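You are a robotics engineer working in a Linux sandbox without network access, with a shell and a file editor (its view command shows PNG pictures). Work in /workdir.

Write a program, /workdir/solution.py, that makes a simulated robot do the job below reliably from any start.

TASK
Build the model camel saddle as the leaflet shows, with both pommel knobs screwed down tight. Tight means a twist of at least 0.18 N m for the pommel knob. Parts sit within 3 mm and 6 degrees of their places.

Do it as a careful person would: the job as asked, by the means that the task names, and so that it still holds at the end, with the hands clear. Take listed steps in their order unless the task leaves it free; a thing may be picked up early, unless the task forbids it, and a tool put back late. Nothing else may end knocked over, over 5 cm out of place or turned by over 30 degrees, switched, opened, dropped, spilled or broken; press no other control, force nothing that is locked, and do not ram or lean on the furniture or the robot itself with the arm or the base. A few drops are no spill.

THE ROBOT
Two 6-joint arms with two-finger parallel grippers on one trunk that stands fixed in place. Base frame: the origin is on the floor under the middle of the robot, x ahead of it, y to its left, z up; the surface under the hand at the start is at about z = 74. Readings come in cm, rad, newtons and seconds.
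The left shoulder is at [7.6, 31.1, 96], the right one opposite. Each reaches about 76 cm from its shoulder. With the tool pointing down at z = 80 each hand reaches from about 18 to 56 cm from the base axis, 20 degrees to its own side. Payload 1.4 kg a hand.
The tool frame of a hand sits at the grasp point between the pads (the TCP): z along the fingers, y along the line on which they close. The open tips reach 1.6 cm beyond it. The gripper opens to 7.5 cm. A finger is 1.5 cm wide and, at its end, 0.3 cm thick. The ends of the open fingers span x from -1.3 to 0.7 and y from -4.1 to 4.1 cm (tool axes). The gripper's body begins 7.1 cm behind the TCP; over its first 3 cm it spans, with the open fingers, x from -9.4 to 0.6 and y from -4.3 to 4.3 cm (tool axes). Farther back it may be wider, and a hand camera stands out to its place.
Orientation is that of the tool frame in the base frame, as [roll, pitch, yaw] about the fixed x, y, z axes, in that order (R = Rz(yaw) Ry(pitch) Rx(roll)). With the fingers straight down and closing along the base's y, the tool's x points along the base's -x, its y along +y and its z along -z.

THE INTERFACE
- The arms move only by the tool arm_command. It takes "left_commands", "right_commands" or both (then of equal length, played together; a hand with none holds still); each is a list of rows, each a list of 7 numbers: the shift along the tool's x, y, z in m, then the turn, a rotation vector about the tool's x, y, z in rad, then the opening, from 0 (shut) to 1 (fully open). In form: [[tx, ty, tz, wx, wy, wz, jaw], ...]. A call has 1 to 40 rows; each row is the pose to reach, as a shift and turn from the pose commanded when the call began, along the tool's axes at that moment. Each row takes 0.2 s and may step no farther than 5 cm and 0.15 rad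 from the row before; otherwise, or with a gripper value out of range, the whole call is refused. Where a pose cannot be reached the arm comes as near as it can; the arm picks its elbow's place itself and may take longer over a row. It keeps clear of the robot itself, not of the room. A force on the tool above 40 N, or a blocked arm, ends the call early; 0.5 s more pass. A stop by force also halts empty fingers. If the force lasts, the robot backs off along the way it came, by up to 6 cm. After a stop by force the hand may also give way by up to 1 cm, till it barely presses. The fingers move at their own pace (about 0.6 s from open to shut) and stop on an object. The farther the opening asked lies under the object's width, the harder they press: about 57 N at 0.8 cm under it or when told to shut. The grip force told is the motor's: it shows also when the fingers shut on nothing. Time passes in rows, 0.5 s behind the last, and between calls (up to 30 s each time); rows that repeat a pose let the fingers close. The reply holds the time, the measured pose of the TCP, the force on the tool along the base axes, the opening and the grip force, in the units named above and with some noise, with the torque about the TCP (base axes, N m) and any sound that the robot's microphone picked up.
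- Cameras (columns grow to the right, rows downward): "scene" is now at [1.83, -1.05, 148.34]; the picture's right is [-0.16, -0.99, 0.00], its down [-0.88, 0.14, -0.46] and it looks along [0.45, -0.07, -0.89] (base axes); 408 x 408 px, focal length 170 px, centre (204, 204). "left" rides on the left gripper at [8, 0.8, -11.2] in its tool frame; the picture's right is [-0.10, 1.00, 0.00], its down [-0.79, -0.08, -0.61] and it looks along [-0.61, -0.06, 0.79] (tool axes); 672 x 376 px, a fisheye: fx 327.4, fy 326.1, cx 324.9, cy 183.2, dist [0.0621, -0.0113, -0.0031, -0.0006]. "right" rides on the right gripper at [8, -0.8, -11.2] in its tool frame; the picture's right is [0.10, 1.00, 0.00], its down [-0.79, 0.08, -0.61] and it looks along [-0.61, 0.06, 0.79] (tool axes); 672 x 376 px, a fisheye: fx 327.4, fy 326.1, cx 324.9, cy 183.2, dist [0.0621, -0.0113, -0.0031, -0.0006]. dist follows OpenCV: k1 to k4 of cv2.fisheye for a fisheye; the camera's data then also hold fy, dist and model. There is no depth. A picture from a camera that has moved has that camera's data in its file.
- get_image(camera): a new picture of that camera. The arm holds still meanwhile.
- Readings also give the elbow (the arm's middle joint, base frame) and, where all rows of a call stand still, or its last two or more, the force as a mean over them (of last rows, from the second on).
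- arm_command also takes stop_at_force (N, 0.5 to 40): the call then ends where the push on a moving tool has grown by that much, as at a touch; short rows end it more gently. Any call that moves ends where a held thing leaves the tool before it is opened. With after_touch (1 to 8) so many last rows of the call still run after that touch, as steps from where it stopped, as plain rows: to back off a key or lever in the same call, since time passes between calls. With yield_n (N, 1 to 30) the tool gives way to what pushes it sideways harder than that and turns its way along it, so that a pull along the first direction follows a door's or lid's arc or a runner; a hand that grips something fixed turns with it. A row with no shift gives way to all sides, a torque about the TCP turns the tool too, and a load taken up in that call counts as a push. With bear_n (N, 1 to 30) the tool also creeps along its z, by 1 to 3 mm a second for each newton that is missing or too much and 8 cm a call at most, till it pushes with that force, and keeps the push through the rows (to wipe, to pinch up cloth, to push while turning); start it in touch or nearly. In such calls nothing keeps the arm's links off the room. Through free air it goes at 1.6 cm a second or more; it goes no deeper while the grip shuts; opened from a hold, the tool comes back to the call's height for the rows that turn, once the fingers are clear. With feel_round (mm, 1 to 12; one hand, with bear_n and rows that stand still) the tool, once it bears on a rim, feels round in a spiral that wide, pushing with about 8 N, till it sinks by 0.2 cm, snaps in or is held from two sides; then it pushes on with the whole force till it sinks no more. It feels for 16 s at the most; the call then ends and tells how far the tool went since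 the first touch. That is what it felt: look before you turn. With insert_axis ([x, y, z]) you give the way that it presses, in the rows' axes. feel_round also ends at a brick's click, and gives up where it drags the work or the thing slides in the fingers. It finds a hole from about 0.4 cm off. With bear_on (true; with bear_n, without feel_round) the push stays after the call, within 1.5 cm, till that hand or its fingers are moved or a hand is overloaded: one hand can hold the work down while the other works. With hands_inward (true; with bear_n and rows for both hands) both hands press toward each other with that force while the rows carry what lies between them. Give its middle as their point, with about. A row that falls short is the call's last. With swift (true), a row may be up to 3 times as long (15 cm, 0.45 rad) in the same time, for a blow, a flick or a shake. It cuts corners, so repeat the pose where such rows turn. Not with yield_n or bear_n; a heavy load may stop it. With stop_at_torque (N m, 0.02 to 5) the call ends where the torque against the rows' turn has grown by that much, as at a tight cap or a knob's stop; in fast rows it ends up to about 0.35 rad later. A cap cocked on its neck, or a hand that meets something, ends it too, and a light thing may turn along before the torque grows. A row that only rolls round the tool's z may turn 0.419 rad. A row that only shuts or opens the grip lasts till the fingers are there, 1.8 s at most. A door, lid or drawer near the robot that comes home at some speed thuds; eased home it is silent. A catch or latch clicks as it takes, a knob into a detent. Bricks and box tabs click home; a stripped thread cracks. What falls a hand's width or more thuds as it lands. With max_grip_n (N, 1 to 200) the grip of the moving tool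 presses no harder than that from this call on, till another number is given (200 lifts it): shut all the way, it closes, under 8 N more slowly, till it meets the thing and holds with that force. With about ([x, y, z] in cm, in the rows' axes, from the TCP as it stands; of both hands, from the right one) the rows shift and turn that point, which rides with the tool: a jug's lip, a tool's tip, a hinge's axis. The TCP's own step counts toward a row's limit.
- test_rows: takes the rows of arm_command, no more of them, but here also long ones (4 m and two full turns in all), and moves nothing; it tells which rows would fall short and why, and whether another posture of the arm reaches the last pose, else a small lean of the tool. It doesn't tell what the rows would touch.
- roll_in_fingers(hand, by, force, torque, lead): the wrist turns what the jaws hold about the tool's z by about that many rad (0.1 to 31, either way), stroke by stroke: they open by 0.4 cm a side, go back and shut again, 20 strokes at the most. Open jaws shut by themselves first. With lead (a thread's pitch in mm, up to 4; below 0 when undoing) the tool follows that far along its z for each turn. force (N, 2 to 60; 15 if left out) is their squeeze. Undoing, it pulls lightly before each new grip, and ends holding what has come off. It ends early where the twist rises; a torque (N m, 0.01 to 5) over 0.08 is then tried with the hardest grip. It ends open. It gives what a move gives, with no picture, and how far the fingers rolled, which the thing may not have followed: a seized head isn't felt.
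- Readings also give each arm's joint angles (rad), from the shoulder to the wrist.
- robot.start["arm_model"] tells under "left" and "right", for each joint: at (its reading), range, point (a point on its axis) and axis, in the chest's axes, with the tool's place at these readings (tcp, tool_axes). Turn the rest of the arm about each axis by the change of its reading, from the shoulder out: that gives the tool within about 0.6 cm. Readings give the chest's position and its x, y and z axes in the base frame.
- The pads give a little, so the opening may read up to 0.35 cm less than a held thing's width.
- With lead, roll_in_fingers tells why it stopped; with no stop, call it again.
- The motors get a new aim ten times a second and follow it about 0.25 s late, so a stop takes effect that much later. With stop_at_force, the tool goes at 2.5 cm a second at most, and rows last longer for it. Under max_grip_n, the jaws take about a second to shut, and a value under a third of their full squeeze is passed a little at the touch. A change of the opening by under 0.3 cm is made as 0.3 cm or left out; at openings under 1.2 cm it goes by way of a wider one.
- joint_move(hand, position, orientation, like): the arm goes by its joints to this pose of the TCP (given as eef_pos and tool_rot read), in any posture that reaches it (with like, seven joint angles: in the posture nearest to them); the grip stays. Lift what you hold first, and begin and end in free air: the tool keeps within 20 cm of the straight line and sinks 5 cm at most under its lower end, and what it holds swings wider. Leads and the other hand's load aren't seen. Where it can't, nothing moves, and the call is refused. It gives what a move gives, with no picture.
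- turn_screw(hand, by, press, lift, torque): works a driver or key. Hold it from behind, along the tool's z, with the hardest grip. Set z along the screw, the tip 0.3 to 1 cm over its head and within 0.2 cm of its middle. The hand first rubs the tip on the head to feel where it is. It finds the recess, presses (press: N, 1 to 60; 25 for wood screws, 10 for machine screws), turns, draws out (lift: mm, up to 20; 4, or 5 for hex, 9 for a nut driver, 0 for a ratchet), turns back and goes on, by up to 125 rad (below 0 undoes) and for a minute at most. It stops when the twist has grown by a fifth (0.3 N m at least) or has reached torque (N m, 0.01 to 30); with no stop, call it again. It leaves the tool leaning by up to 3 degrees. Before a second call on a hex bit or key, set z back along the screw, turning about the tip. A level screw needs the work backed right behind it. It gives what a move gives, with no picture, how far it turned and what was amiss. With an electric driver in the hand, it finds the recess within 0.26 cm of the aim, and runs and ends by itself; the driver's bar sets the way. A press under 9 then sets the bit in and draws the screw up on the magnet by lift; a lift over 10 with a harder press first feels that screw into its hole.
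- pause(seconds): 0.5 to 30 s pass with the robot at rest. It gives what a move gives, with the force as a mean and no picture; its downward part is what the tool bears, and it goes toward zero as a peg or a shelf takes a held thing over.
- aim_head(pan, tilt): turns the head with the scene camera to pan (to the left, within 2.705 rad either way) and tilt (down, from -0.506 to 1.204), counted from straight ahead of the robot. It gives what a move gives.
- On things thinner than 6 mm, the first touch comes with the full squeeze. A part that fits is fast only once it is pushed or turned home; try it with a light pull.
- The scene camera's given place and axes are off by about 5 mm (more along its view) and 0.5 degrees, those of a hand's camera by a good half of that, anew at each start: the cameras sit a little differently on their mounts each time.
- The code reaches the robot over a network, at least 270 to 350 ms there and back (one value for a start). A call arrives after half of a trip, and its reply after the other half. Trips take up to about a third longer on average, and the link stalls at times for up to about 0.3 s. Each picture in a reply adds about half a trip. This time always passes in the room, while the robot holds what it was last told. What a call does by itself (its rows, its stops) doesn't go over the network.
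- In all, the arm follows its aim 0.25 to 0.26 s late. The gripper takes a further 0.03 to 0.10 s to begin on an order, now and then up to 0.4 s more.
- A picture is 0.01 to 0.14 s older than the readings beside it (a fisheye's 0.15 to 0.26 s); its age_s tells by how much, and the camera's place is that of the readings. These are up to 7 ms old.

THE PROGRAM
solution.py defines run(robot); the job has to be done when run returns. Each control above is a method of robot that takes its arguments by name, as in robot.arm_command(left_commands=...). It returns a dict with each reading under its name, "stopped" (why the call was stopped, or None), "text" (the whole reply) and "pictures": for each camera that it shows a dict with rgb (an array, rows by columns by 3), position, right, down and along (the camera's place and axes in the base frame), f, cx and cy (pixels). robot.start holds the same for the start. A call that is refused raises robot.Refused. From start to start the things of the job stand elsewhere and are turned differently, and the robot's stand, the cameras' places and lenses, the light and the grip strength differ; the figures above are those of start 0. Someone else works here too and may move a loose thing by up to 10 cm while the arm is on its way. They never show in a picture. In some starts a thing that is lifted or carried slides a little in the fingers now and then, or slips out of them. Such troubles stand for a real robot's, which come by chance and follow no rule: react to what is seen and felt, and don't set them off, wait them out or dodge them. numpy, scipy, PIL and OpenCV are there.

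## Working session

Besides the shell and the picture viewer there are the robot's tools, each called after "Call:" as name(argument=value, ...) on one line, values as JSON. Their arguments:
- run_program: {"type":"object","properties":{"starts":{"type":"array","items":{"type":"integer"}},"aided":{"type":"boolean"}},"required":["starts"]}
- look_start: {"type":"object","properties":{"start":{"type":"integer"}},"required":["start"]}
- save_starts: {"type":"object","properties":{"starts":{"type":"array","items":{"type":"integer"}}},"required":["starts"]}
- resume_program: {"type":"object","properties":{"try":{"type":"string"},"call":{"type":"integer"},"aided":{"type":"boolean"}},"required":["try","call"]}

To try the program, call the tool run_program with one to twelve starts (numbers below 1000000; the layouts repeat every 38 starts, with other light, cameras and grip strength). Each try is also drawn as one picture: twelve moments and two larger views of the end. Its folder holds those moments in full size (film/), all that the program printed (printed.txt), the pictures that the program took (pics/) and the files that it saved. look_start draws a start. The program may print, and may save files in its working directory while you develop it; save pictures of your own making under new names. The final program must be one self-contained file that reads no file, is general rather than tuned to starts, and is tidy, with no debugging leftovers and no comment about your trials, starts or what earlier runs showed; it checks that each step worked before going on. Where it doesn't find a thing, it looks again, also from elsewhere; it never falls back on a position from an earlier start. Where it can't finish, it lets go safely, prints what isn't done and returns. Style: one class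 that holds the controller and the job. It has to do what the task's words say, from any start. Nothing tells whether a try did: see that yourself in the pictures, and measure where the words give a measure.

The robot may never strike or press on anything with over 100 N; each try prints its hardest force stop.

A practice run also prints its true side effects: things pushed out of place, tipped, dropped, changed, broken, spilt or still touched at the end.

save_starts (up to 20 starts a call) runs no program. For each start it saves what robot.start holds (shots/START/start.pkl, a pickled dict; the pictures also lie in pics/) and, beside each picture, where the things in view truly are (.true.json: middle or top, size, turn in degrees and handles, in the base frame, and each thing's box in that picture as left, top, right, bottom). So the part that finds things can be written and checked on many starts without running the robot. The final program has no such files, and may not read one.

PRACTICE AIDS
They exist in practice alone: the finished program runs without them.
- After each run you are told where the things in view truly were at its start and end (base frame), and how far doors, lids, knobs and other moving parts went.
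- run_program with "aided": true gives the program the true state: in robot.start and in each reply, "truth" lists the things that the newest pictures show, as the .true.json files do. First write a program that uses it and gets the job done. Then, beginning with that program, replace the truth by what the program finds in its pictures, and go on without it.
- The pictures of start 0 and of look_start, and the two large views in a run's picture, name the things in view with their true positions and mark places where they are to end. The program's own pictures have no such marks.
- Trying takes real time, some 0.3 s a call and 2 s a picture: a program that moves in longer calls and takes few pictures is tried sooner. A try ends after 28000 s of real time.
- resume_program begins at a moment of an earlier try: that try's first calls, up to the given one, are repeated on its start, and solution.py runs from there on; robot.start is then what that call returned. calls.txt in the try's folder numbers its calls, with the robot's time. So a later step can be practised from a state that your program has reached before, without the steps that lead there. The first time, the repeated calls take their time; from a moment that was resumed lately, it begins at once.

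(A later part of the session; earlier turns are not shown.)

```bash
cd /workdir && cat src/7_job.py
```

```text
# ---------------------------------------------------------------- the job

# The joints' true angles less their readings: a constant, a slope and a part that holds only nearby.
USUAL_JOINTS = np.array([0, 0.5, 1.6, 1.0, 0, 0])
ERROR_MEAN = rad(np.r_[0, -1.8, 2.6, -3.0, 0, 0, np.zeros(12)])
ERROR_SIGMA = rad(np.r_[1.0, 1.5, 1.5, 2.0, 1.2, 1.5, np.full(6, 0.8), np.full(6, 0.3)])
BACKLASH = rad(0.12)
MIN_SLACK = 0.06
MIN_ROOM = 0.4
PICK_RISE = 3.2
FOOTPRINT = box([0, 0, 10], [25, 15.2, 20])


class SaddleBuilder:
    """Moves the arms by what the cameras show and builds the saddle step by step."""

    def __init__(self, robot):
        self.robot = robot
        self.random = np.random.default_rng(0)
        self.arms = [Record(name=name, side=side, jaw=1.0, load=None, hold=None, errors=ERROR_MEAN.copy(),
                            spread=np.diag(ERROR_SIGMA ** 2), seen_at=USUAL_JOINTS)
                     for name, side in (("left", 1), ("right", -1))]
        self.note(robot.start)
        for arm in self.arms:
            arm.mount = arm.stated_mount = inv(arm.read) @ make_view(robot.start["pictures"][arm.name]).T
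        self.things = []
        self.frame = None

    # ------------------------------------------------------------ readings and plain moves

    def note(self, reply):
        for arm in self.arms:
            R = Rotation.from_euler("xyz", reply[arm.name + "_tool_rot"]).as_matrix()
            arm.read = pose(reply[arm.name + "_eef_pos"], R)
            arm.width = reply[arm.name + "_width"]
        return reply

    def error_terms(self, arm, read):
        nearness = np.exp(-(norm(read - arm.seen_at) / 0.6) ** 2)
        return np.hstack([np.eye(6), np.diag(read - USUAL_JOINTS), nearness * np.eye(6)])

    def joints(self, arm):
        read = joints_of(arm.side, arm.read)
        return read + self.error_terms(arm, read) @ arm.errors

    def tool(self, arm):
        return tool_of(arm.side, self.joints(arm))

    def as_read(self, arm, joints):
        read = joints
        for _ in range(3):
            read = joints - self.error_terms(arm, read) @ arm.errors
        return read

    def send(self, arm, poses, **options):
        """Plays poses, given as the readings would tell them, on from where the arm is."""
        origin = arm.read
        for first in range(0, len(poses), 20):
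            chunk = poses[first:first + 20]
            rows = [[*(untwist(inv(origin) @ T) * [0.01, 0.01, 0.01, 1, 1, 1]), arm.jaw] for T in chunk]
            reply = self.note(self.robot.arm_command(**{arm.name + "_commands": rows}, **options))
            origin = chunk[-1]
            if reply["stopped"]:
                break
        return reply

    def glide(self, arm, T, step=1.5, **options):
        """One straight move of the tool to T."""
        goal = tool_of(arm.side, self.as_read(arm, joints_of(arm.side, T)))
        distance, angle = gap(arm.read, goal)
        count = int(max(distance / step, angle / 0.1)) + 1
        return self.send(arm, [between(arm.read, goal, min(i / count, 1)) for i in range(1, count + 2)], **options)

    def move(self, arm, T, within=0.15, step=1.5):
        """A straight move through free air, repeated till the joints' friction is made up for."""
        if self.glide(arm, T, step)["stopped"]:
            raise RuntimeError("the hand was stopped on its way")
        goal = self.as_read(arm, joints_of(arm.side, T))
        gain, before = np.ones(6), None
        for _ in range(6):
            distance, angle = gap(arm.read, tool_of(arm.side, goal))
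            if distance + 6 * angle < within:
                return
            read = joints_of(arm.side, arm.read)
            miss = goal - read
            if before is not None:
                gain = np.where((miss * before > 0) & (np.abs(miss) > 0.6 * np.abs(before)), gain + 0.7, 1.0)
            before = miss
            if distance > 2 or angle > 0.1:
                raise RuntimeError("the hand does not get to its place")
            self.send(arm, [tool_of(arm.side, read + np.clip(gain * miss, -0.02, 0.02))] * 2)

    def set_jaw(self, arm, width):
        arm.jaw = float(np.clip(width / FULL_OPENING, 0, 1))
        self.send(arm, [arm.read] * 3)

    # ------------------------------------------------------------ what is where

    def add(self, sort, T, base=None, doubt=1.0):
        self.things.append(Record(tag=object(), kind=sort, T=T, base=base, doubt=doubt))
        return self.things[-1]

    def group(self, thing):
        """The thing and all that it carries."""
        return [thing] + [part for other in self.things if other.base is thing for part in self.group(other)]

    def root(self, thing):
        return self.root(thing.base) if thing.base else thing

    def shift(self, thing, T):
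        motion = T @ inv(thing.T)
        for member in self.group(thing):
            member.T = motion @ member.T

    def bodies(self, without=()):
        """The (shape, pose) of all things, held ones where the hands now are."""
        for arm in self.arms:
            if arm.load:
                self.shift(arm.load, self.tool(arm) @ arm.hold)
        return [(thing.kind.form, thing.T) for thing in self.things if thing not in without]

    def hand(self, arm):
        load = [(part.kind.form, arm.hold @ inv(arm.load.T) @ part.T) for part in self.carried(arm)]
        return hand_solids(arm.width if arm.load else max(arm.width, arm.jaw * FULL_OPENING), load)

    def carried(self, arm):
        return self.group(arm.load) if arm.load else []

    def cloud(self, without=()):
        return np.vstack([BEAM] + [apply(T, form.cloud) for form, T in self.bodies(without)])

    # ------------------------------------------------------------ looking

    def picture(self, camera):
        return make_view(self.robot.get_image(camera=camera)["pictures"][camera])

    def calibrate(self, arm):
        """Finds how the camera sits on the hand from the fingers' outline against the table."""
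        span = freedom(0.17, 0.2, 0.35, 0.004, 0.004, 0.004)
        for width, reaches in ((FULL_OPENING, (14, 8, 4, 2)), (4.5, (6, 3, 2))):
            self.set_jaw(arm, width)
            view = self.picture(arm.name)
            view.T = arm.mount
            fit = fit_edges(view, [(FINGER, T, 0 * span) for T in finger_poses(arm.width)], span, reaches=reaches)
            arm.mount, span = fit.camera, span @ np.linalg.cholesky(fit.spread)

    def hand_view(self, arm):
        """A new picture from the hand, with the camera where the arm is believed to hold it."""
        view = self.picture(arm.name)
        arm.read = view.T @ inv(arm.stated_mount)
        read = joints_of(arm.side, arm.read)
        fade = np.r_[np.ones(12), self.error_terms(arm, read)[0, 12] * np.ones(6)]
        arm.errors = arm.errors * fade
        arm.spread = arm.spread * np.outer(fade, fade) + np.diag((1 - fade ** 2) * ERROR_SIGMA ** 2)
        arm.spread[12:, 12:] += BACKLASH ** 2 * np.eye(6)
        arm.seen_at = read
        view.T = self.tool(arm) @ arm.mount
        view.blind = hidden_by_hand(view, arm.mount, arm.width)
        view.arm = arm
        return view

    def camera_span(self, arm):
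        """The root of the arm's error covariance, and what it does to the camera."""
        joints = self.joints(arm)
        back = inv(tool_of(arm.side, joints) @ arm.mount)
        slopes = np.array([untwist(back @ tool_of(arm.side, joints + step) @ arm.mount) for step in 1e-4 * np.eye(6)])
        root = np.linalg.cholesky(arm.spread)
        return root, 1e4 * slopes.T @ self.error_terms(arm, arm.seen_at) @ root

    def match(self, view, thing, search=0.0):
        """Fits a loose thing, with what it carries, and the arm's errors to a hand picture.

        Tells whether it was seen; None where too little of it is in view.
        """
        arm, members = view.arm, self.group(thing)
        others = self.bodies(members)
        root, camera = self.camera_span(arm)
        doubt = thing.doubt
        blocks = [camera, freedom(doubt, doubt, 0, 0, 0, 0 if thing.kind.round else doubt / 12)]
        blocks += [freedom(0.04, 0.04, 0, 0, 0, 0 if part.kind.round else 0.004) for part in members[1:]]
        ends = np.cumsum([block.shape[1] for block in blocks])
        camera, common, *plays = [np.pad(block, ((0, 0), (end - block.shape[1], ends[-1] - end)))
                                  for block, end in zip(blocks, ends)]
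        spans = [common] + [adjoint(inv(part.T) @ thing.T) @ common + play for part, play in zip(members[1:], plays)]

        def fitted(motion):
            movers = [(part.kind.form, motion @ part.T, span) for part, span in zip(members, spans)]
            return fit_edges(view, movers, camera, others, (12, 6, 3, 2) if search else (6, 3, 2))

        fits = [fitted(np.eye(4))]
        if fits[0].amount < (8 if thing.kind.round else 40):
            return None
        if search and fits[0].worst < 0.6:
            turns = (0.0,) if thing.kind.round else (-0.07, 0.0, 0.07)
            fits += map(fitted, search_edges(view, [(part.kind.form, part.T) for part in members], search, turns, others))
        fit = max(fits, key=lambda f: f.share + f.worst - f.cost / 300 - (f.amount < 0.5 * fits[0].amount))
        self.last_fit = fit
        if fit.share < 0.45 or fit.worst < 0.36:
            return False
        arm.errors = arm.errors + root @ fit.state[:18]
        arm.spread = root @ fit.spread[:18, :18] @ root.T
        view.T = self.tool(arm) @ arm.mount
        for part, T in zip(members, fit.poses):
            part.T = T
        thing.doubt = 0.3
        return True

    def look(self, arm, thing, search=0.0):
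        """Corrects the arm and the thing by a picture; with a search, the things around it too."""
        view = self.hand_view(arm)
        root = self.root(thing)
        if search or root.kind.round:
            held = [other.load for other in self.arms]
            for other in self.things:
                if not (other.base or other is root or other in held or other.kind is LEAFLET):
                    self.match(view, other, search)
        view.seen = self.match(view, root, search)
        if view.seen is False and not search:
            view.seen = self.match(view, root, 1.5)
        if view.seen is False:
            raise RuntimeError(f"the {root.kind.name} is not where it was")
        return view

    def measure_hold(self, view):
        """Measures how the load sits between the pads."""
        arm, thing = view.arm, view.arm.load
        members = self.carried(arm)
        others = self.bodies(members)
        tool = self.tool(arm)
        span = freedom(0.3, 0.03, 0.3, 0.005, 0.05, 0.005)
        fit = fit_edges(view, [(part.kind.form, part.T, adjoint(inv(part.T) @ tool) @ span) for part in members],
                        0 * span, others, (12, 6, 3, 2))
        self.last_fit = fit
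        if fit.share < 0.35:
            raise RuntimeError(f"the {thing.kind.name} is not seen in the hand")
        arm.hold = inv(tool) @ fit.poses[0]

    # ------------------------------------------------------------ planning

    def reach_cost(self, arm, tools, rise):
        """For tool poses with a straight way up by `rise`: 0 with joints to spare, infinite out of reach."""
        spare = np.inf
        for height in (-0.3, rise):
            joints = joints_of(arm.side, raised(tools, height))
            spare = np.minimum(spare, slack(joints - arm.errors[:6]))
        return np.where(spare > MIN_SLACK, 4 * np.maximum(0.3 - spare, 0) + 0.1 * np.abs(joints[..., 5]), np.inf)

    def best_turn(self, arm, sort, T, grasp, rise, cloud):
        """Of the ways to hold a thing at T that look alike: (cost, the tool in the thing's axes)."""
        holds = sort.turns @ grasp
        costs = self.reach_cost(arm, T @ holds, rise)
        hand = hand_solids(self.opening(sort))
        best = (np.inf, None)
        for i in np.argsort(costs):
            if costs[i] >= best[0]:
                break
            room = 1.5
            for height in np.arange(0, rise + 1, 1.5):
                joints = joints_of(arm.side, raised(T @ holds[i], min(height, rise)))
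                room = min(room, clearance(arm.side, joints, hand, cloud, room))
            if room > MIN_ROOM and costs[i] + 1.5 - room < best[0]:
                best = (costs[i] + 1.5 - room, holds[i])
        return best

    @staticmethod
    def opening(sort):
        return min(sort.width + 2.4, FULL_OPENING)

    def plan(self, thing, targets, upright=False, source=None):
        """The best arm and grasp to take a thing to one of the targets, or None."""
        sort = thing.kind
        source = thing.T if source is None else source
        around = self.cloud(self.group(thing))
        own = np.vstack([apply(inv(thing.T) @ part.T, part.kind.form.cloud) for part in self.group(thing)])
        best = Record(cost=np.inf)
        for cost, grasp in sort.grasps[:1] if upright else sort.grasps:
            for arm in self.arms:
                if arm.load or cost >= best.cost:
                    continue
                first, take = self.best_turn(arm, sort, source, grasp, PICK_RISE, np.vstack([around, apply(source, own)]))
                for target in targets:
                    if cost + first < best.cost:
                        rise = sort.clear + 1 if target[2, 3] > TABLE + 0.5 else 2.5
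                        second, give = self.best_turn(arm, sort, target, grasp, rise,
                                                      np.vstack([around, apply(target, own)]))
                        if cost + first + second < best.cost:
                            best = Record(cost=cost + first + second, arm=arm, thing=thing, take=take,
                                          target=target @ give @ inv(take))
        return best if best.cost < np.inf else None

    def routes(self, start, goal):
        """Corner lists from start to goal: the straight way, then ever longer detours, mostly upward."""
        routes = []
        for size in np.linspace(0.1, 1, 120):
            corners = [end + size * (self.random.normal(0, 0.22, 6) + [0, -0.6 * self.random.random(), 0, 0, 0, 0])
                       for end in (start, goal)]
            if self.random.random() < 0.4:
                corners = [np.mean(corners, 0)]
            if slack(np.array(corners)).min() > 0.1:
                routes.append([start, *corners, goal])
        return [[start, goal]] + sorted(routes, key=lambda r: norm(np.diff(r, axis=0) * [2, 2, 2, 1, 1, 0.5], axis=1).sum())

    def travel(self, arm, goal):
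        """Takes the arm to the joint angles by a way that keeps clear of everything known."""
        other = self.arms[arm.side > 0]
        start, hand = self.joints(arm), self.hand(arm)
        cloud = np.vstack([self.cloud(self.carried(arm)), arm_cloud(other.side, self.joints(other), self.hand(other))])
        ends = [(tool_of(arm.side, joints), clearance(arm.side, joints, hand, cloud, 5)) for joints in (start, goal)]
        if ends[1][1] < 0.2 or slack(self.as_read(arm, goal)) < 0:
            raise RuntimeError("the hand's goal is blocked or out of reach")

        def free(joints, margin):
            T = tool_of(arm.side, joints)
            need = min(margin, *(room - 0.2 + 0.05 * margin * norm(T[:3, 3] - end[:3, 3]) for end, room in ends))
            return clearance(arm.side, joints, hand, cloud, need) >= need

        routes = self.routes(start, goal)
        for margin in (5, 2.5, 1.2):
            for corners in routes:
                if all(free(joints, margin) for joints in corners[1:-1]) and all(
                        free(joints, margin) for joints in self.random.permutation(joint_path(arm.side, corners, 1.5, 0.1))):
                    path = joint_path(arm.side, [self.as_read(arm, joints) for joints in corners], 3, 0.12)
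                    if self.send(arm, [tool_of(arm.side, joints) for joints in path + path[-1:]])["stopped"]:
                        raise RuntimeError("the arm was stopped on its way")
                    return
        raise RuntimeError("there is no free way for the arm")

    def park(self, arm):
        goal = np.array([1.2 * arm.side, 0, 1.7, 1.2, 0, 0])
        if norm(self.joints(arm) - goal) > 0.2:
            self.travel(arm, goal)

    def approach(self, arm, thing, goal):
        """Brings the hand to goal(), near the thing, after a look at it from a safe distance."""
        self.park(self.arms[arm.side > 0])
        hand, cloud = self.hand(arm), self.cloud(self.carried(arm))
        back = unit((shoulder_of(arm.side) - goal()[:3, 3]) * [1, 1, 0])
        stands = []
        for up in (0, 2, 4, 6):
            for away in (0, 3, 6, 9):
                joints = joints_of(arm.side, pose(up * UP + away * back) @ goal())
                if slack(self.as_read(arm, joints)) > 0.03:
                    stands.append((clearance(arm.side, joints, hand, cloud, 4) + 0.1 * up - 0.12 * away, joints))
        if not stands:
            raise RuntimeError(f"the {thing.kind.name} is out of reach")
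        self.travel(arm, max(stands, key=lambda stand: stand[0])[1])
        view = self.look(arm, thing, search=2.5)
        if arm.load:
            self.measure_hold(view)
        self.travel(arm, joints_of(arm.side, goal()))
        return self.look(arm, thing, search=1.5)

    # ------------------------------------------------------------ handling

    def line_up(self, arm, thing, goal, within, lever=3.0):
        """Moves and looks till the tool is at goal(), which follows the thing as it is seen."""
        for _ in range(5):
            self.move(arm, goal(), within / 2)
            view = self.look(arm, thing)
            if not view.seen:
                raise RuntimeError(f"the {thing.kind.name} is not in view")
            distance, angle = gap(self.tool(arm), goal())
            if distance + lever * angle < within:
                break
        return view

    def pick(self, arm, thing, take):
        sort = thing.kind
        self.set_jaw(arm, self.opening(sort))
        self.approach(arm, thing, lambda: raised(thing.T @ take, PICK_RISE))
        self.line_up(arm, thing, lambda: raised(thing.T @ take, PICK_RISE - 0.5), 0.4)
        self.line_up(arm, thing, lambda: thing.T @ take, 0.2)
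        self.set_jaw(arm, 0)
        if abs(arm.width - sort.width) > 0.4:
            raise RuntimeError(f"the fingers missed the {sort.name}")
        slip = untwist(inv(take) @ inv(thing.T) @ self.tool(arm)) * [1, 0, 1, 0, 1, 0]
        arm.load, arm.hold, thing.base = thing, inv(take @ twist(slip)), None
        self.move(arm, raised(self.tool(arm), PICK_RISE), 0.4, step=0.7)
        self.measure_hold(self.hand_view(arm))

    def let_go(self, arm, base, rise):
        thing = arm.load
        self.bodies()
        arm.load, thing.base = None, base
        self.set_jaw(arm, self.opening(thing.kind))
        self.move(arm, raised(self.tool(arm), rise), 0.4)

    def set_down(self, arm, target):
        """Stands the load on the table."""
        thing = arm.load
        self.travel(arm, joints_of(arm.side, raised(target @ inv(arm.hold), 2.5)))
        view = self.hand_view(arm)
        for other in self.things:
            if not (other.base or other is thing or other.kind is LEAFLET):
                self.match(view, other, 1.5)
        self.measure_hold(view)
        self.move(arm, raised(target @ inv(arm.hold), 0.6), 0.3)
        self.glide(arm, raised(target @ inv(arm.hold), -0.4), step=0.25)
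        self.let_go(arm, None, PICK_RISE)
        self.shift(thing, target)
        thing.doubt = 0.6
        self.look(arm, thing, search=1.5)

    def insert(self, arm, base, local):
        """Fits the load at the pose `local` in the axes of `base`."""
        thing, sort = arm.load, arm.load.kind

        def above(height):
            return raised(base.T @ local, height) @ inv(arm.hold)

        self.measure_hold(self.approach(arm, base, lambda: above(sort.clear + 1)))
        self.line_up(arm, base, lambda: above(sort.clear + 0.6), 0.25, 6)
        self.line_up(arm, base, lambda: above(sort.entry + 0.3), 0.08, 6)
        if sort is KNOB:
            return self.screw(arm, base, local)
        self.glide(arm, above(sort.entry - 0.9), step=0.2)
        self.look(arm, base)
        self.glide(arm, above(-0.5), step=0.3)
        self.measure_hold(self.look(arm, base))
        self.let_go(arm, self.frame, PICK_RISE + 1)
        thing.T = base.T @ local
        self.look(arm, base)

    def screw(self, arm, base, local):
        thing = arm.load
        self.glide(arm, raised(base.T @ local, 0.8) @ inv(arm.hold), step=0.15)
        self.look(arm, base)
        for _ in range(3):
            reply = self.note(self.robot.roll_in_fingers(hand=arm.name, by=12, force=20, torque=0.25, lead=2))
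            print(reply["text"])
            self.hand_view(arm)
        self.let_go(arm, self.frame, PICK_RISE)
        thing.T = base.T @ local
        self.look(arm, base)

    def carry(self, plan):
        self.pick(plan.arm, plan.thing, plan.take)
        self.set_down(plan.arm, plan.target)

    def ferry(self, thing, targets, upright):
        """Takes a part to a free spot on the table from which an arm can fit it."""
        cloud = self.cloud([thing])
        spots = [pose([x, y, TABLE], rz(angle)) for x in range(24, 50, 4) for y in range(-40, 41, 4)
                 for angle in ((0,) if thing.kind.round else rad([0, 45, 90, 135]))]
        for spot in sorted(spots, key=lambda T: norm(T[:3, 3] - thing.T[:3, 3]) + norm(T[:3, 3] - targets[0][:3, 3]) / 2):
            if -depth_in(thing.kind.form.hull, apply(inv(spot), cloud)).max() > 4:
                onward = self.plan(thing, targets, upright, spot)
                plan = onward and onward.cost < 2.5 and self.plan(thing, [spot])
                if plan:
                    return self.carry(plan)
        raise RuntimeError(f"no arm can bring the {thing.kind.name}")

    # ------------------------------------------------------------ the frame's place

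    def free_slots(self, sort, slots):
        fitted = [thing for thing in self.group(self.frame) if thing.kind is sort]
        return [slot for slot in slots
                if all(norm((self.frame.T @ slot - thing.T)[:3, 3]) > 3 for thing in fitted)]

    def loose(self, sort):
        return [thing for thing in self.things if thing.kind is sort and self.root(thing) is not self.frame]

    def site_costs(self, sites):
        """How hard the steps still to do are to reach with the frame at each of the sites."""
        total = np.zeros(len(sites))
        cloud = self.cloud()
        for sort, slots in STEPS:
            for thing, slot in zip(self.loose(sort), self.free_slots(sort, slots)):
                costs = np.full(len(sites), 20.0)
                for cost, grasp in sort.grasps[:1] if sort is KNOB else sort.grasps:
                    for arm in self.arms:
                        first = self.best_turn(arm, sort, thing.T, grasp, PICK_RISE, cloud)[0]
                        first = first if thing.base else min(first, 2)
                        if cost + first < 8:
                            tools = (sites @ slot)[:, None] @ sort.turns[::max(len(sort.turns) // 4, 1)] @ grasp
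                            costs = np.minimum(costs, cost + first + self.reach_cost(arm, tools, sort.clear + 1).min(1))
                total += costs
        return total

    def place_frame(self):
        """Moves the frame to where the arms reach it well, unless it stands so."""
        sites = np.array([self.frame.T] + [pose([x, y, TABLE], rz(rad(angle))) for x in range(28, 48, 2)
                                           for y in range(-18, 19, 3) for angle in range(0, 180, 15)])
        cloud = self.cloud(self.group(self.frame))
        rooms = np.array([-depth_in(FOOTPRINT, apply(inv(site), cloud)).max() for site in sites])
        usable_sites = rooms > 2
        usable_sites[0] = True
        sites, rooms = sites[usable_sites], rooms[usable_sites]
        costs = self.site_costs(sites) + 0.5 * np.maximum(5 - rooms, 0)
        costs[1:] += 1.5
        for i in np.argsort(costs)[:20]:
            if i == 0:
                return
            plan = self.plan(self.frame, [sites[i]])
            if plan:
                return self.carry(plan)

    # ------------------------------------------------------------ the job

    def fit_next(self, sort, slots):
        targets = [self.frame.T @ slot for slot in self.free_slots(sort, slots)]
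        plans = [plan for plan in (self.plan(thing, targets, sort is KNOB) for thing in self.loose(sort)) if plan]
        if not plans:
            return self.ferry(self.loose(sort)[0], targets, sort is KNOB)
        plan = min(plans, key=lambda p: p.cost)
        base = self.frame
        if sort.round:
            base = min((part for part in self.group(self.frame) if part.kind is ARCH),
                       key=lambda arch: norm((arch.T - plan.target)[:2, 3]))
        local = inv(base.T) @ plan.target
        if sort.round:
            local[:2, 3] = 0
        self.pick(plan.arm, plan.thing, plan.take)
        self.insert(plan.arm, base, local)

    def build(self):
        self.survey()
        self.place_frame()
        for sort, slots in STEPS:
            while self.free_slots(sort, slots):
                self.fit_next(sort, slots)
        for arm in self.arms:
            self.park(arm)


def run(robot):
    SaddleBuilder(robot).build()
```

```bash
cd /workdir && cat tmp/devjob.py tmp/aided.py tmp/data.py tmp/dev.py tmp/cams.py tmp/col.py tmp/build.py
```

```text
import pickle, time, traceback
np.set_printoptions(precision=2, suppress=True, linewidth=200)
NAMES = {'saddle frame': FRAME, 'arch rack': ARCH_RACK, 'lattice rack': LATTICE_RACK, 'saddle seat': SEAT, 'pommel collar': COLLAR,
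         'pommel knob': KNOB, 'side lattice': LATTICE, 'saddle arch': ARCH, 'leaflet': LEAFLET}
def truthT(t): return pose([t['centre'][0], t['centre'][1], t['foot_top_z'][0]], rz(rad(t['yaw'])))
def six(T): return untwist(T) * [1, 1, 1, 57.3, 57.3, 57.3]
class Tap:
    def __init__(s, robot): s.r = robot; s.n = 0; s.start = robot.start; s.Refused = robot.Refused; s.last = robot.start; s.truth = robot.start.get('truth', [])
    def __getattr__(s, name):
        def f(**kw):
            r = getattr(s.r, name)(**kw); s.n += 1; s.last = r
            if r.get('truth'): s.truth = r['truth']
            return r
        return f
class Dev(SaddleBuilder):
    def __init__(s, robot):
        s.log = []; super().__init__(Tap(robot))
    def p(s, *a): print(f'[{s.robot.n}]', *a)
    def snap(s):
        return dict(arms=[dict(vars(a), load=None if a.load is None else s.things.index(a.load)) for a in s.arms],
                    things=[dict(vars(t), tag=None, kind=t.kind.name, base=None if t.base is None else s.things.index(t.base)) for t in s.things])
    def send(s, arm, poses, **o):
        r = super().send(arm, poses, **o)
        odd = {k: v for k, v in r.items() if v and not k.startswith(('left_', 'right_', 'chest', 'head', 'time', 'text', 'truth', 'pictures')) and 'allow' not in k}
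        s.log.append(dict(n=s.robot.n, what='send', arm=arm.name, goal=poses[-1], read=arm.read, force=r[arm.name + '_contact_force']))
        if VERBOSE or odd: s.p('  send', arm.name, len(poses), 'miss', six(pose(-poses[-1][:3, 3]) @ arm.read @ pose(R=poses[-1][:3, :3].T)), 'F', r[arm.name + '_contact_force'], 'w', arm.width, odd or '')
        return r
    def picture(s, camera):
        v = super().picture(camera)
        s.log.append(dict(n=s.robot.n, what='pic', cam=camera, truth=s.robot.last.get('truth'), **s.snap())); return v
    def match(s, view, thing, search=0.):
        T0 = inv(view.T) @ thing.T; s.last_fit = None; t0 = time.process_time()
        ok = super().match(view, thing, search); f = s.last_fit
        if f:
            s.log.append(dict(n=s.robot.n, what='match', thing=s.things.index(thing), ok=ok, share=f.share, worst=f.worst, amount=f.amount, cam=view.T, **s.snap()))
            if VERBOSE or not ok: s.p('  match', view.arm.name, thing.kind.name, ok, f'{f.share:.2f} {f.worst:.2f} n{f.amount:.0f} c{f.cost:.0f}', 'moved', six(inv(T0) @ inv(view.T) @ thing.T), f'{time.process_time() - t0:.1f}s')
        return ok
    def measure_hold(s, view):
        a = view.arm; H = a.hold
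        try: super().measure_hold(view)
        finally:
            f = s.last_fit; s.p('  hold', a.load.kind.name, f'{f.share:.2f} {f.worst:.2f} n{f.amount:.0f}', 'change', six(a.hold @ inv(H)))
            s.log.append(dict(n=s.robot.n, what='hold', cam=view.T, **s.snap()))
    def line_up(s, arm, thing, goal, within, *a):
        v = super().line_up(arm, thing, goal, within, *a); s.p(' lined up', within, six(inv(goal()) @ s.tool(arm))); return v
    def pick(s, arm, thing, take):
        s.p('PICK', arm.name, thing.kind.name, thing.T[:3, 3], 'at', take[:3, 3], 'pitch', round(np.degrees(np.arccos(-take[2, 2]))), 't', s.robot.last.get('time_s'))
        super().pick(arm, thing, take); s.p(' picked w', arm.width, 'errors', np.degrees(arm.errors[:6]))
    def set_down(s, arm, target):
        s.p('SET DOWN', target[:3, 3], round(np.degrees(heading(target)))); super().set_down(arm, target)
    def insert(s, arm, base, local):
        s.p('INSERT', arm.load.kind.name, local[:3, 3]); super().insert(arm, base, local); s.show()
    def show(s):
        tr = s.robot.truth; fr = [t for t in tr if t['name'] == 'saddle frame']
        if fr:
            B = inv(truthT(fr[0])); o = ''
            for t in tr:
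                q = apply(B, [*t['centre'][:2], t['foot_top_z'][0]])
                if abs(q[0]) < 12 and abs(q[1]) < 8 and t is not fr[0]: o += f" {t['name'].split()[1]}{q} y{wrap(t['yaw'] - fr[0]['yaw'], 180):.0f} t{t['tilt']}"
            s.p(' truth frame', fr[0]['centre'][:2], fr[0]['yaw'], o)
    def from_truth(s, truth):
        for t in sorted(truth, key=lambda t: t['foot_top_z'][0]):
            if t['name'] in NAMES:
                k = NAMES[t['name']]; T = truthT(t)
                if not any(o.kind is k and norm((o.T - T)[:3, 3]) < 2.5 for o in s.things): s.add(k, T)
        for rack, k in ((ARCH_RACK, ARCH), (LATTICE_RACK, LATTICE)):
            parts = [t for t in s.things if t.kind is k and t.base is None]
            r = next((t for t in s.things if t.kind is rack), None)
            if r is None and len(parts) == 2: r = s.add(rack, raised(between(parts[0].T, parts[1].T, .5), -1.1))
            for t in parts: t.base = r
        s.frame = next((t for t in s.things if t.kind is FRAME), None)
    def build(s):
        try: super().build()
        except Exception: traceback.print_exc(file=__import__('sys').stdout)
        finally: pickle.dump(s.log, open('log.pkl', 'wb'))
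def run(robot): Dev(robot).build()
VERBOSE = True
def survey(s):
    for arm in s.arms: s.park(arm)
    s.robot.aim_head(pan=0, tilt=0.95); s.picture('scene'); s.from_truth(s.robot.truth)
    for arm in s.arms:
        for i, (swing, out, pitch) in enumerate(((0.1, 27, 25), (-0.6, 32, 25))):
            R = rz(swing * arm.side)
            s.travel(arm, joints_of(arm.side, pose(shoulder_of(arm.side) + R @ [out, 0, 7], R @ ry(-rad(pitch)) @ DOWN)))
            if i == 0:
                s.calibrate(arm); s.p('mount', six(inv(arm.stated_mount) @ arm.mount)); s.set_jaw(arm, 0)
            v = s.hand_view(arm); s.from_truth(s.robot.truth)
            for t in sorted(s.things, key=lambda t: t.kind.round):
                if t.base is None and t.kind is not LEAFLET: s.match(v, t, 4)
        s.p('errors', np.degrees(arm.errors))
        s.park(arm)
Dev.survey = survey
def build(s):
    for arm in s.arms: s.park(arm)
    s.robot.aim_head(pan=0, tilt=0.95); s.picture('scene'); s.from_truth(s.robot.truth)
    for arm in s.arms:
        for i, (swing, out, pitch) in enumerate(((0.25, 27, 25), (-0.35, 30, 25), (-0.8, 32, 25), (-0.3, 42, 40))):
            R = rz(swing * arm.side)
            s.travel(arm, joints_of(arm.side, pose(shoulder_of(arm.side) + R @ [out, 0, 7], R @ ry(-rad(pitch)) @ DOWN)))
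            if i == 0:
                s.calibrate(arm); s.p('mount', six(inv(arm.stated_mount) @ arm.mount)); s.set_jaw(arm, 0)
            v = s.hand_view(arm); s.from_truth(s.robot.truth)
            for t in sorted(s.things, key=lambda t: t.kind.round):
                if t.base is None and t.kind is not LEAFLET:
                    t.doubt = .1; keep = [(m, m.T) for m in s.group(t)]
                    s.match(v, t, 4)
                    for m, T in keep: m.T = T
        s.p('errors', np.degrees(arm.errors))
        s.park(arm)
    pickle.dump(s.log, open('log.pkl', 'wb'))
Dev.build = build
VERBOSE = False
import pickle,sys,time,json
from PIL import Image
import glob
for f in sorted(glob.glob('/workdir/src/[1-7]_*.py')): exec(compile(open(f).read(),f,'exec'))
sys.path.insert(0,'/workdir/tmp')
from sheet import sheet
np.set_printoptions(precision=2,suppress=True,linewidth=200)
def load(run):
    import glob
    return pickle.load(open(glob.glob(f'/workdir/runs/{run}*')[0]+'/log.pkl','rb'))
def overlay(view,bodies,scale=2,crop=None,others=(),pad=20):
    im=cv2.resize(view.rgb,None,fx=scale,fy=scale,interpolation=cv2.INTER_CUBIC);allp=[]
    for i,(f,T) in enumerate(bodies):
        e=visible_edges(view,f,T,[b for j,b in enumerate(bodies) if j!=i]+list(others),most=5000)
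        for p,s in zip(e.pixels,e.sign):
            q=(p+.5)*scale-.5
            cv2.circle(im,(int(q[0]*16),int(q[1]*16)),14,(0,255,0) if s else (0,200,255),-1,cv2.LINE_AA,4)
        allp.append(e.pixels)
    im=Image.fromarray(im)
    if crop:
        a=np.vstack(allp)
        if len(a):
            c=(a.min(0)+a.max(0))/2*scale; im=im.crop((int(c[0]-crop[0]/2),int(c[1]-crop[1]/2),int(c[0]-crop[0]/2)+crop[0],int(c[1]-crop[1]/2)+crop[1]))
    return im.rotate(180) if view.bend is not None else im
def truthT(t): return pose([t['centre'][0],t['centre'][1],t['foot_top_z'][0]],rz(rad(t['yaw'])))
def toolT(rd,h): return pose(rd[h+'_eef_pos'],Rotation.from_euler('xyz',rd[h+'_tool_rot']).as_matrix())
def zoom(view,u0,v0,w,h,scale):
    # crop of the raw (unrotated) picture with a pixel grid
    im=cv2.resize(view.rgb[v0:v0+h,u0:u0+w],None,fx=scale,fy=scale,interpolation=cv2.INTER_CUBIC)
    im=(255*(im/255.)**.7).astype(np.uint8)
    for u in range((u0//20+1)*20,u0+w,20):
        x=int((u-u0+.5)*scale);cv2.line(im,(x,0),(x,8),(0,255,255));cv2.putText(im,str(u),(x-12,20),0,.4,(0,255,255))
        for v in range((v0//20+1)*20,v0+h,20): cv2.circle(im,(x,int((v-v0+.5)*scale)),1,(0,255,255),-1)
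    for v in range((v0//20+1)*20,v0+h,20):
        y=int((v-v0+.5)*scale);cv2.line(im,(0,y),(8,y),(0,255,255));cv2.putText(im,str(v),(10,y+4),0,.4,(0,255,255))
    return Image.fromarray(im)
def crude_blind(v,h):
    pts=np.array([[0,0],[560,0],[572,90],[520,170],[442,242],[428,242],[436,80],[356,80],[356,50],[278,50],[278,226],[260,228],[148,86],[215,30],[215,0]])
    if h=='left': pts=np.array([[150,0],[117,86],[150,150],[257,244],[270,244],[256,92],[345,84],[345,46],[422,46],[424,230],[438,230],[558,88],[490,20],[490,0]])
    else: pts=pts[1:]
    m=np.zeros((376,672),np.uint8);cv2.fillPoly(m,[np.int32([671,375]-pts)],1)
    v.blind=cv2.dilate(m,np.ones((7,7),np.uint8))>0
def rectify(v,T,xs,ys,ppc=40):
    # picture on the plane z=0 of T
    X,Y=np.meshgrid(np.arange(xs[0],xs[1],1/ppc),np.arange(ys[1],ys[0],-1/ppc))
    px=project(v,apply(inv(v.T)@T,np.dstack([X,Y,0*X]))).astype(np.float32)
    im=cv2.remap(v.rgb,px,None,cv2.INTER_CUBIC);im=(255*(im/255.)**.65).astype(np.uint8)
    for x in range(int(np.ceil(xs[0])),int(xs[1])+1):
        cv2.putText(im,str(x),(int((x-xs[0])*ppc)-4,12),0,.4,(0,255,255))
        for y in range(int(np.ceil(ys[0])),int(ys[1])+1): cv2.circle(im,(int((x-xs[0])*ppc),int((ys[1]-y)*ppc)),1,(0,255,255),-1)
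    for y in range(int(np.ceil(ys[0])),int(ys[1])+1): cv2.putText(im,str(y),(2,int((ys[1]-y)*ppc)+4),0,.4,(0,255,255))
    return Image.fromarray(im)
exec(open('/workdir/tmp/devjob.py').read())
KIND={k.name:k for k in NAMES.values()}
def pics(folder):
    """picture log entries with views (stated camera pose)"""
    L=pickle.load(open(folder+'/log.pkl','rb'));P=[e for e in L if e['what']=='pic']
    files=[f for f in sorted(glob.glob(folder+'/pics/*.png'),key=lambda f:int(f.split('/')[-1].split('_')[0])) if not f.split('/')[-1].startswith('000')]
    assert len(files)>=len(P),(len(files),len(P))
    for e,f in zip(P,files[len(files)-len(P):]): e['file']=f;assert e['cam'] in f
    return L,P
def viewof(f):
    return make_view({**json.load(open(f[:-3]+'json')),'rgb':np.array(Image.open(f).convert('RGB'))})
def alltruth(P):
    out=[]
    for e in P:
        for t in e['truth'] or []:
            if t['name'] in NAMES and not any(o['name']==t['name'] and norm(np.subtract(o['centre'],t['centre']))<1 for o in out): out.append(t)
    return out
exec(open('tmp/dev.py').read())
out=[];rng=np.random.default_rng(0)
for d in sorted(glob.glob('runs/008_start*'),key=lambda d:int(d.split('start')[1])):
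    L,P=pics(d);tr=alltruth(P);B=[(NAMES[t['name']].form,truthT(t)) for t in tr if t['name']!='leaflet']
    for ai,h in enumerate(('left','right')):
        E=[e for e in P if e['cam']==h][2:]
        for e in E:
            A=e['arms'][ai];v=viewof(e['file']);read=v.T@inv(A['stated_mount']);q=joints_of(A['side'],read)
            v.blind=hidden_by_hand(v,A['mount'],A['width'])
            last=[m for m in L if m['what']=='match' and m['n']==e['n']]
            inits=[m['cam'] for m in last[-1:]]+[read@A['mount']];best=None;S=freedom(1.5,1.5,1.5,.06,.06,.06)
            for k in range(30):
                v.T=inits[k] if k<len(inits) else (best.camera if k%2 else inits[1])@twist(rng.normal(size=6)*[.5,.5,.5,.025,.025,.025])
                f=fit_edges(v,[(F,T,0*S) for F,T in B],S,reaches=(16,8,4,2))
                if best is None or f.share>best.share: best=f
                if best.share>.7: break
            true=best.camera@inv(A['mount']);dq=np.degrees(joints_of(A['side'],true)-q)
            print(d[8:],h[0],f'{best.share:.2f}',np.round(q,1),np.round(dq,1),np.round(true[:3,3]-read[:3,3],1),np.round(np.degrees(turn_vector(true[:3,:3]@read[:3,:3].T)),1))
            out.append(dict(run=d,side=A['side'],file=e['file'],read=read,true=true,cam=best.camera,share=best.share,mount=A['mount'],width=A['width']))
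pickle.dump(out,open('tmp/cams008.pkl','wb'))
exec(open('tmp/dev.py').read())
def table_colour(view):
    g=np.stack(np.meshgrid(np.arange(24,66,1.),np.arange(-40,41,1.),[TABLE]),-1).reshape(-1,3)
    px=project(view,apply(inv(view.T),g));c=lookup(view.colours,px[usable(view,px)])
    b=c.sum(1);return np.median(c[b>np.percentile(b,55)],0)
C={c['file']:c for c in pickle.load(open('tmp/cams008.pkl','rb'))};S={};lf=[]
for d in sorted(glob.glob('runs/008_start*')):
    L,P=pics(d);tr=alltruth(P);B=[(NAMES[t['name']].form,truthT(t)) for t in tr]
    for e in P:
        v=viewof(e['file'])
        if e['cam']=='scene':
            F=freedom(.5,.5,1,.01,.01,.01);f=fit_edges(v,[(a,b,0*F) for a,b in B if a is not LEAFLET.form],F);print(d[8:],f'{f.share:.2f}',six(inv(v.T)@f.camera),end=' ');v.T=f.camera
            lf+=[(v,truthT(t)) for t in tr if t['name']=='leaflet']
        elif e['file'] in C:
            c=C[e['file']];v.T=c['cam'];v.blind=hidden_by_hand(v,c['mount'],c['width'])
        else: continue
        tc=table_colour(v)
        if e['cam']=='scene': print(tc)
        px=np.stack(np.meshgrid(np.arange(2,v.size[0],1 if e['cam']=='scene' else 4),np.arange(2,v.size[1],1 if e['cam']=='scene' else 4)),-1).reshape(-1,2).astype(float);px=px[usable(v,px)]
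        r=rays_of(v,px)@v.T[:3,:3].T;k=r[:,2]<-.2;px,r=px[k],r[k];X=v.T[:3,3]+r*((TABLE-v.T[2,3])/r[:,2:]);k=(X[:,0]>22)&(X[:,0]<110)&(abs(X[:,1])<60);px,X=px[k],X[k]
        H=np.array([first_hit(v.T[:3,3],X,[b]) for b in B]);who=np.where(H.min(0)<1.01,H.argmin(0),-1);c=np.log((lookup(v.colours,px)+12)/(tc+12))
        for i,t in enumerate(tr): S.setdefault((t['name'],e['cam']=='scene'),[]).append(c[who==i])
        if len(lf) and 'start5' not in d and 'start13' not in d: S.setdefault(('table',e['cam']=='scene'),[]).append(c[(who<0)&(X[:,0]<58)&(X[:,0]>26)&(abs(X[:,1])<50)])
S={k:np.vstack(v) for k,v in S.items()};pickle.dump((S,lf),open('tmp/col.pkl','wb'))
names=sorted({k[0] for k in S});ims=[]
for n in names:
    im=np.zeros((300,600,3),np.uint8)
    for sc in(0,1):
        c=S[n,sc];c=c[np.random.permutation(len(c))[:5000]];l=c.mean(1);a=c[:,0]-c[:,1];b=c[:,1]-c[:,2]
        for x,y,z in zip(a,b,l):
            for px in((int(80+x*150),int(220-y*120)),(int(380+(x+y)*100),int(50-z*100))):
                if 0<=px[0]<600 and 0<=px[1]<300: im[px[1],px[0],sc]=255
    cv2.line(im,(80,0),(80,300),(0,0,255));cv2.line(im,(0,220),(300,220),(0,0,255));cv2.line(im,(230,215),(230,225),(0,0,255));cv2.line(im,(75,100),(85,100),(0,0,255));cv2.line(im,(380,0),(380,300),(0,0,255));cv2.line(im,(300,50),(600,50),(0,0,255));cv2.line(im,(375,150),(385,150),(0,0,255))
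    ims.append(Image.fromarray(im))
sheet(ims,3,'tmp/a.png',.9,names)
import sys,glob
parts=[open(f).read().rstrip('\n') for f in sorted(glob.glob('/workdir/src/[1-7]_*.py'))]+[open(f'/workdir/tmp/{a}.py').read() for a in sys.argv[1:]]
open('/workdir/solution.py','w').write('\n\n\n'.join(parts)+'\n')
compile(open('/workdir/solution.py').read(),'s','exec')
```

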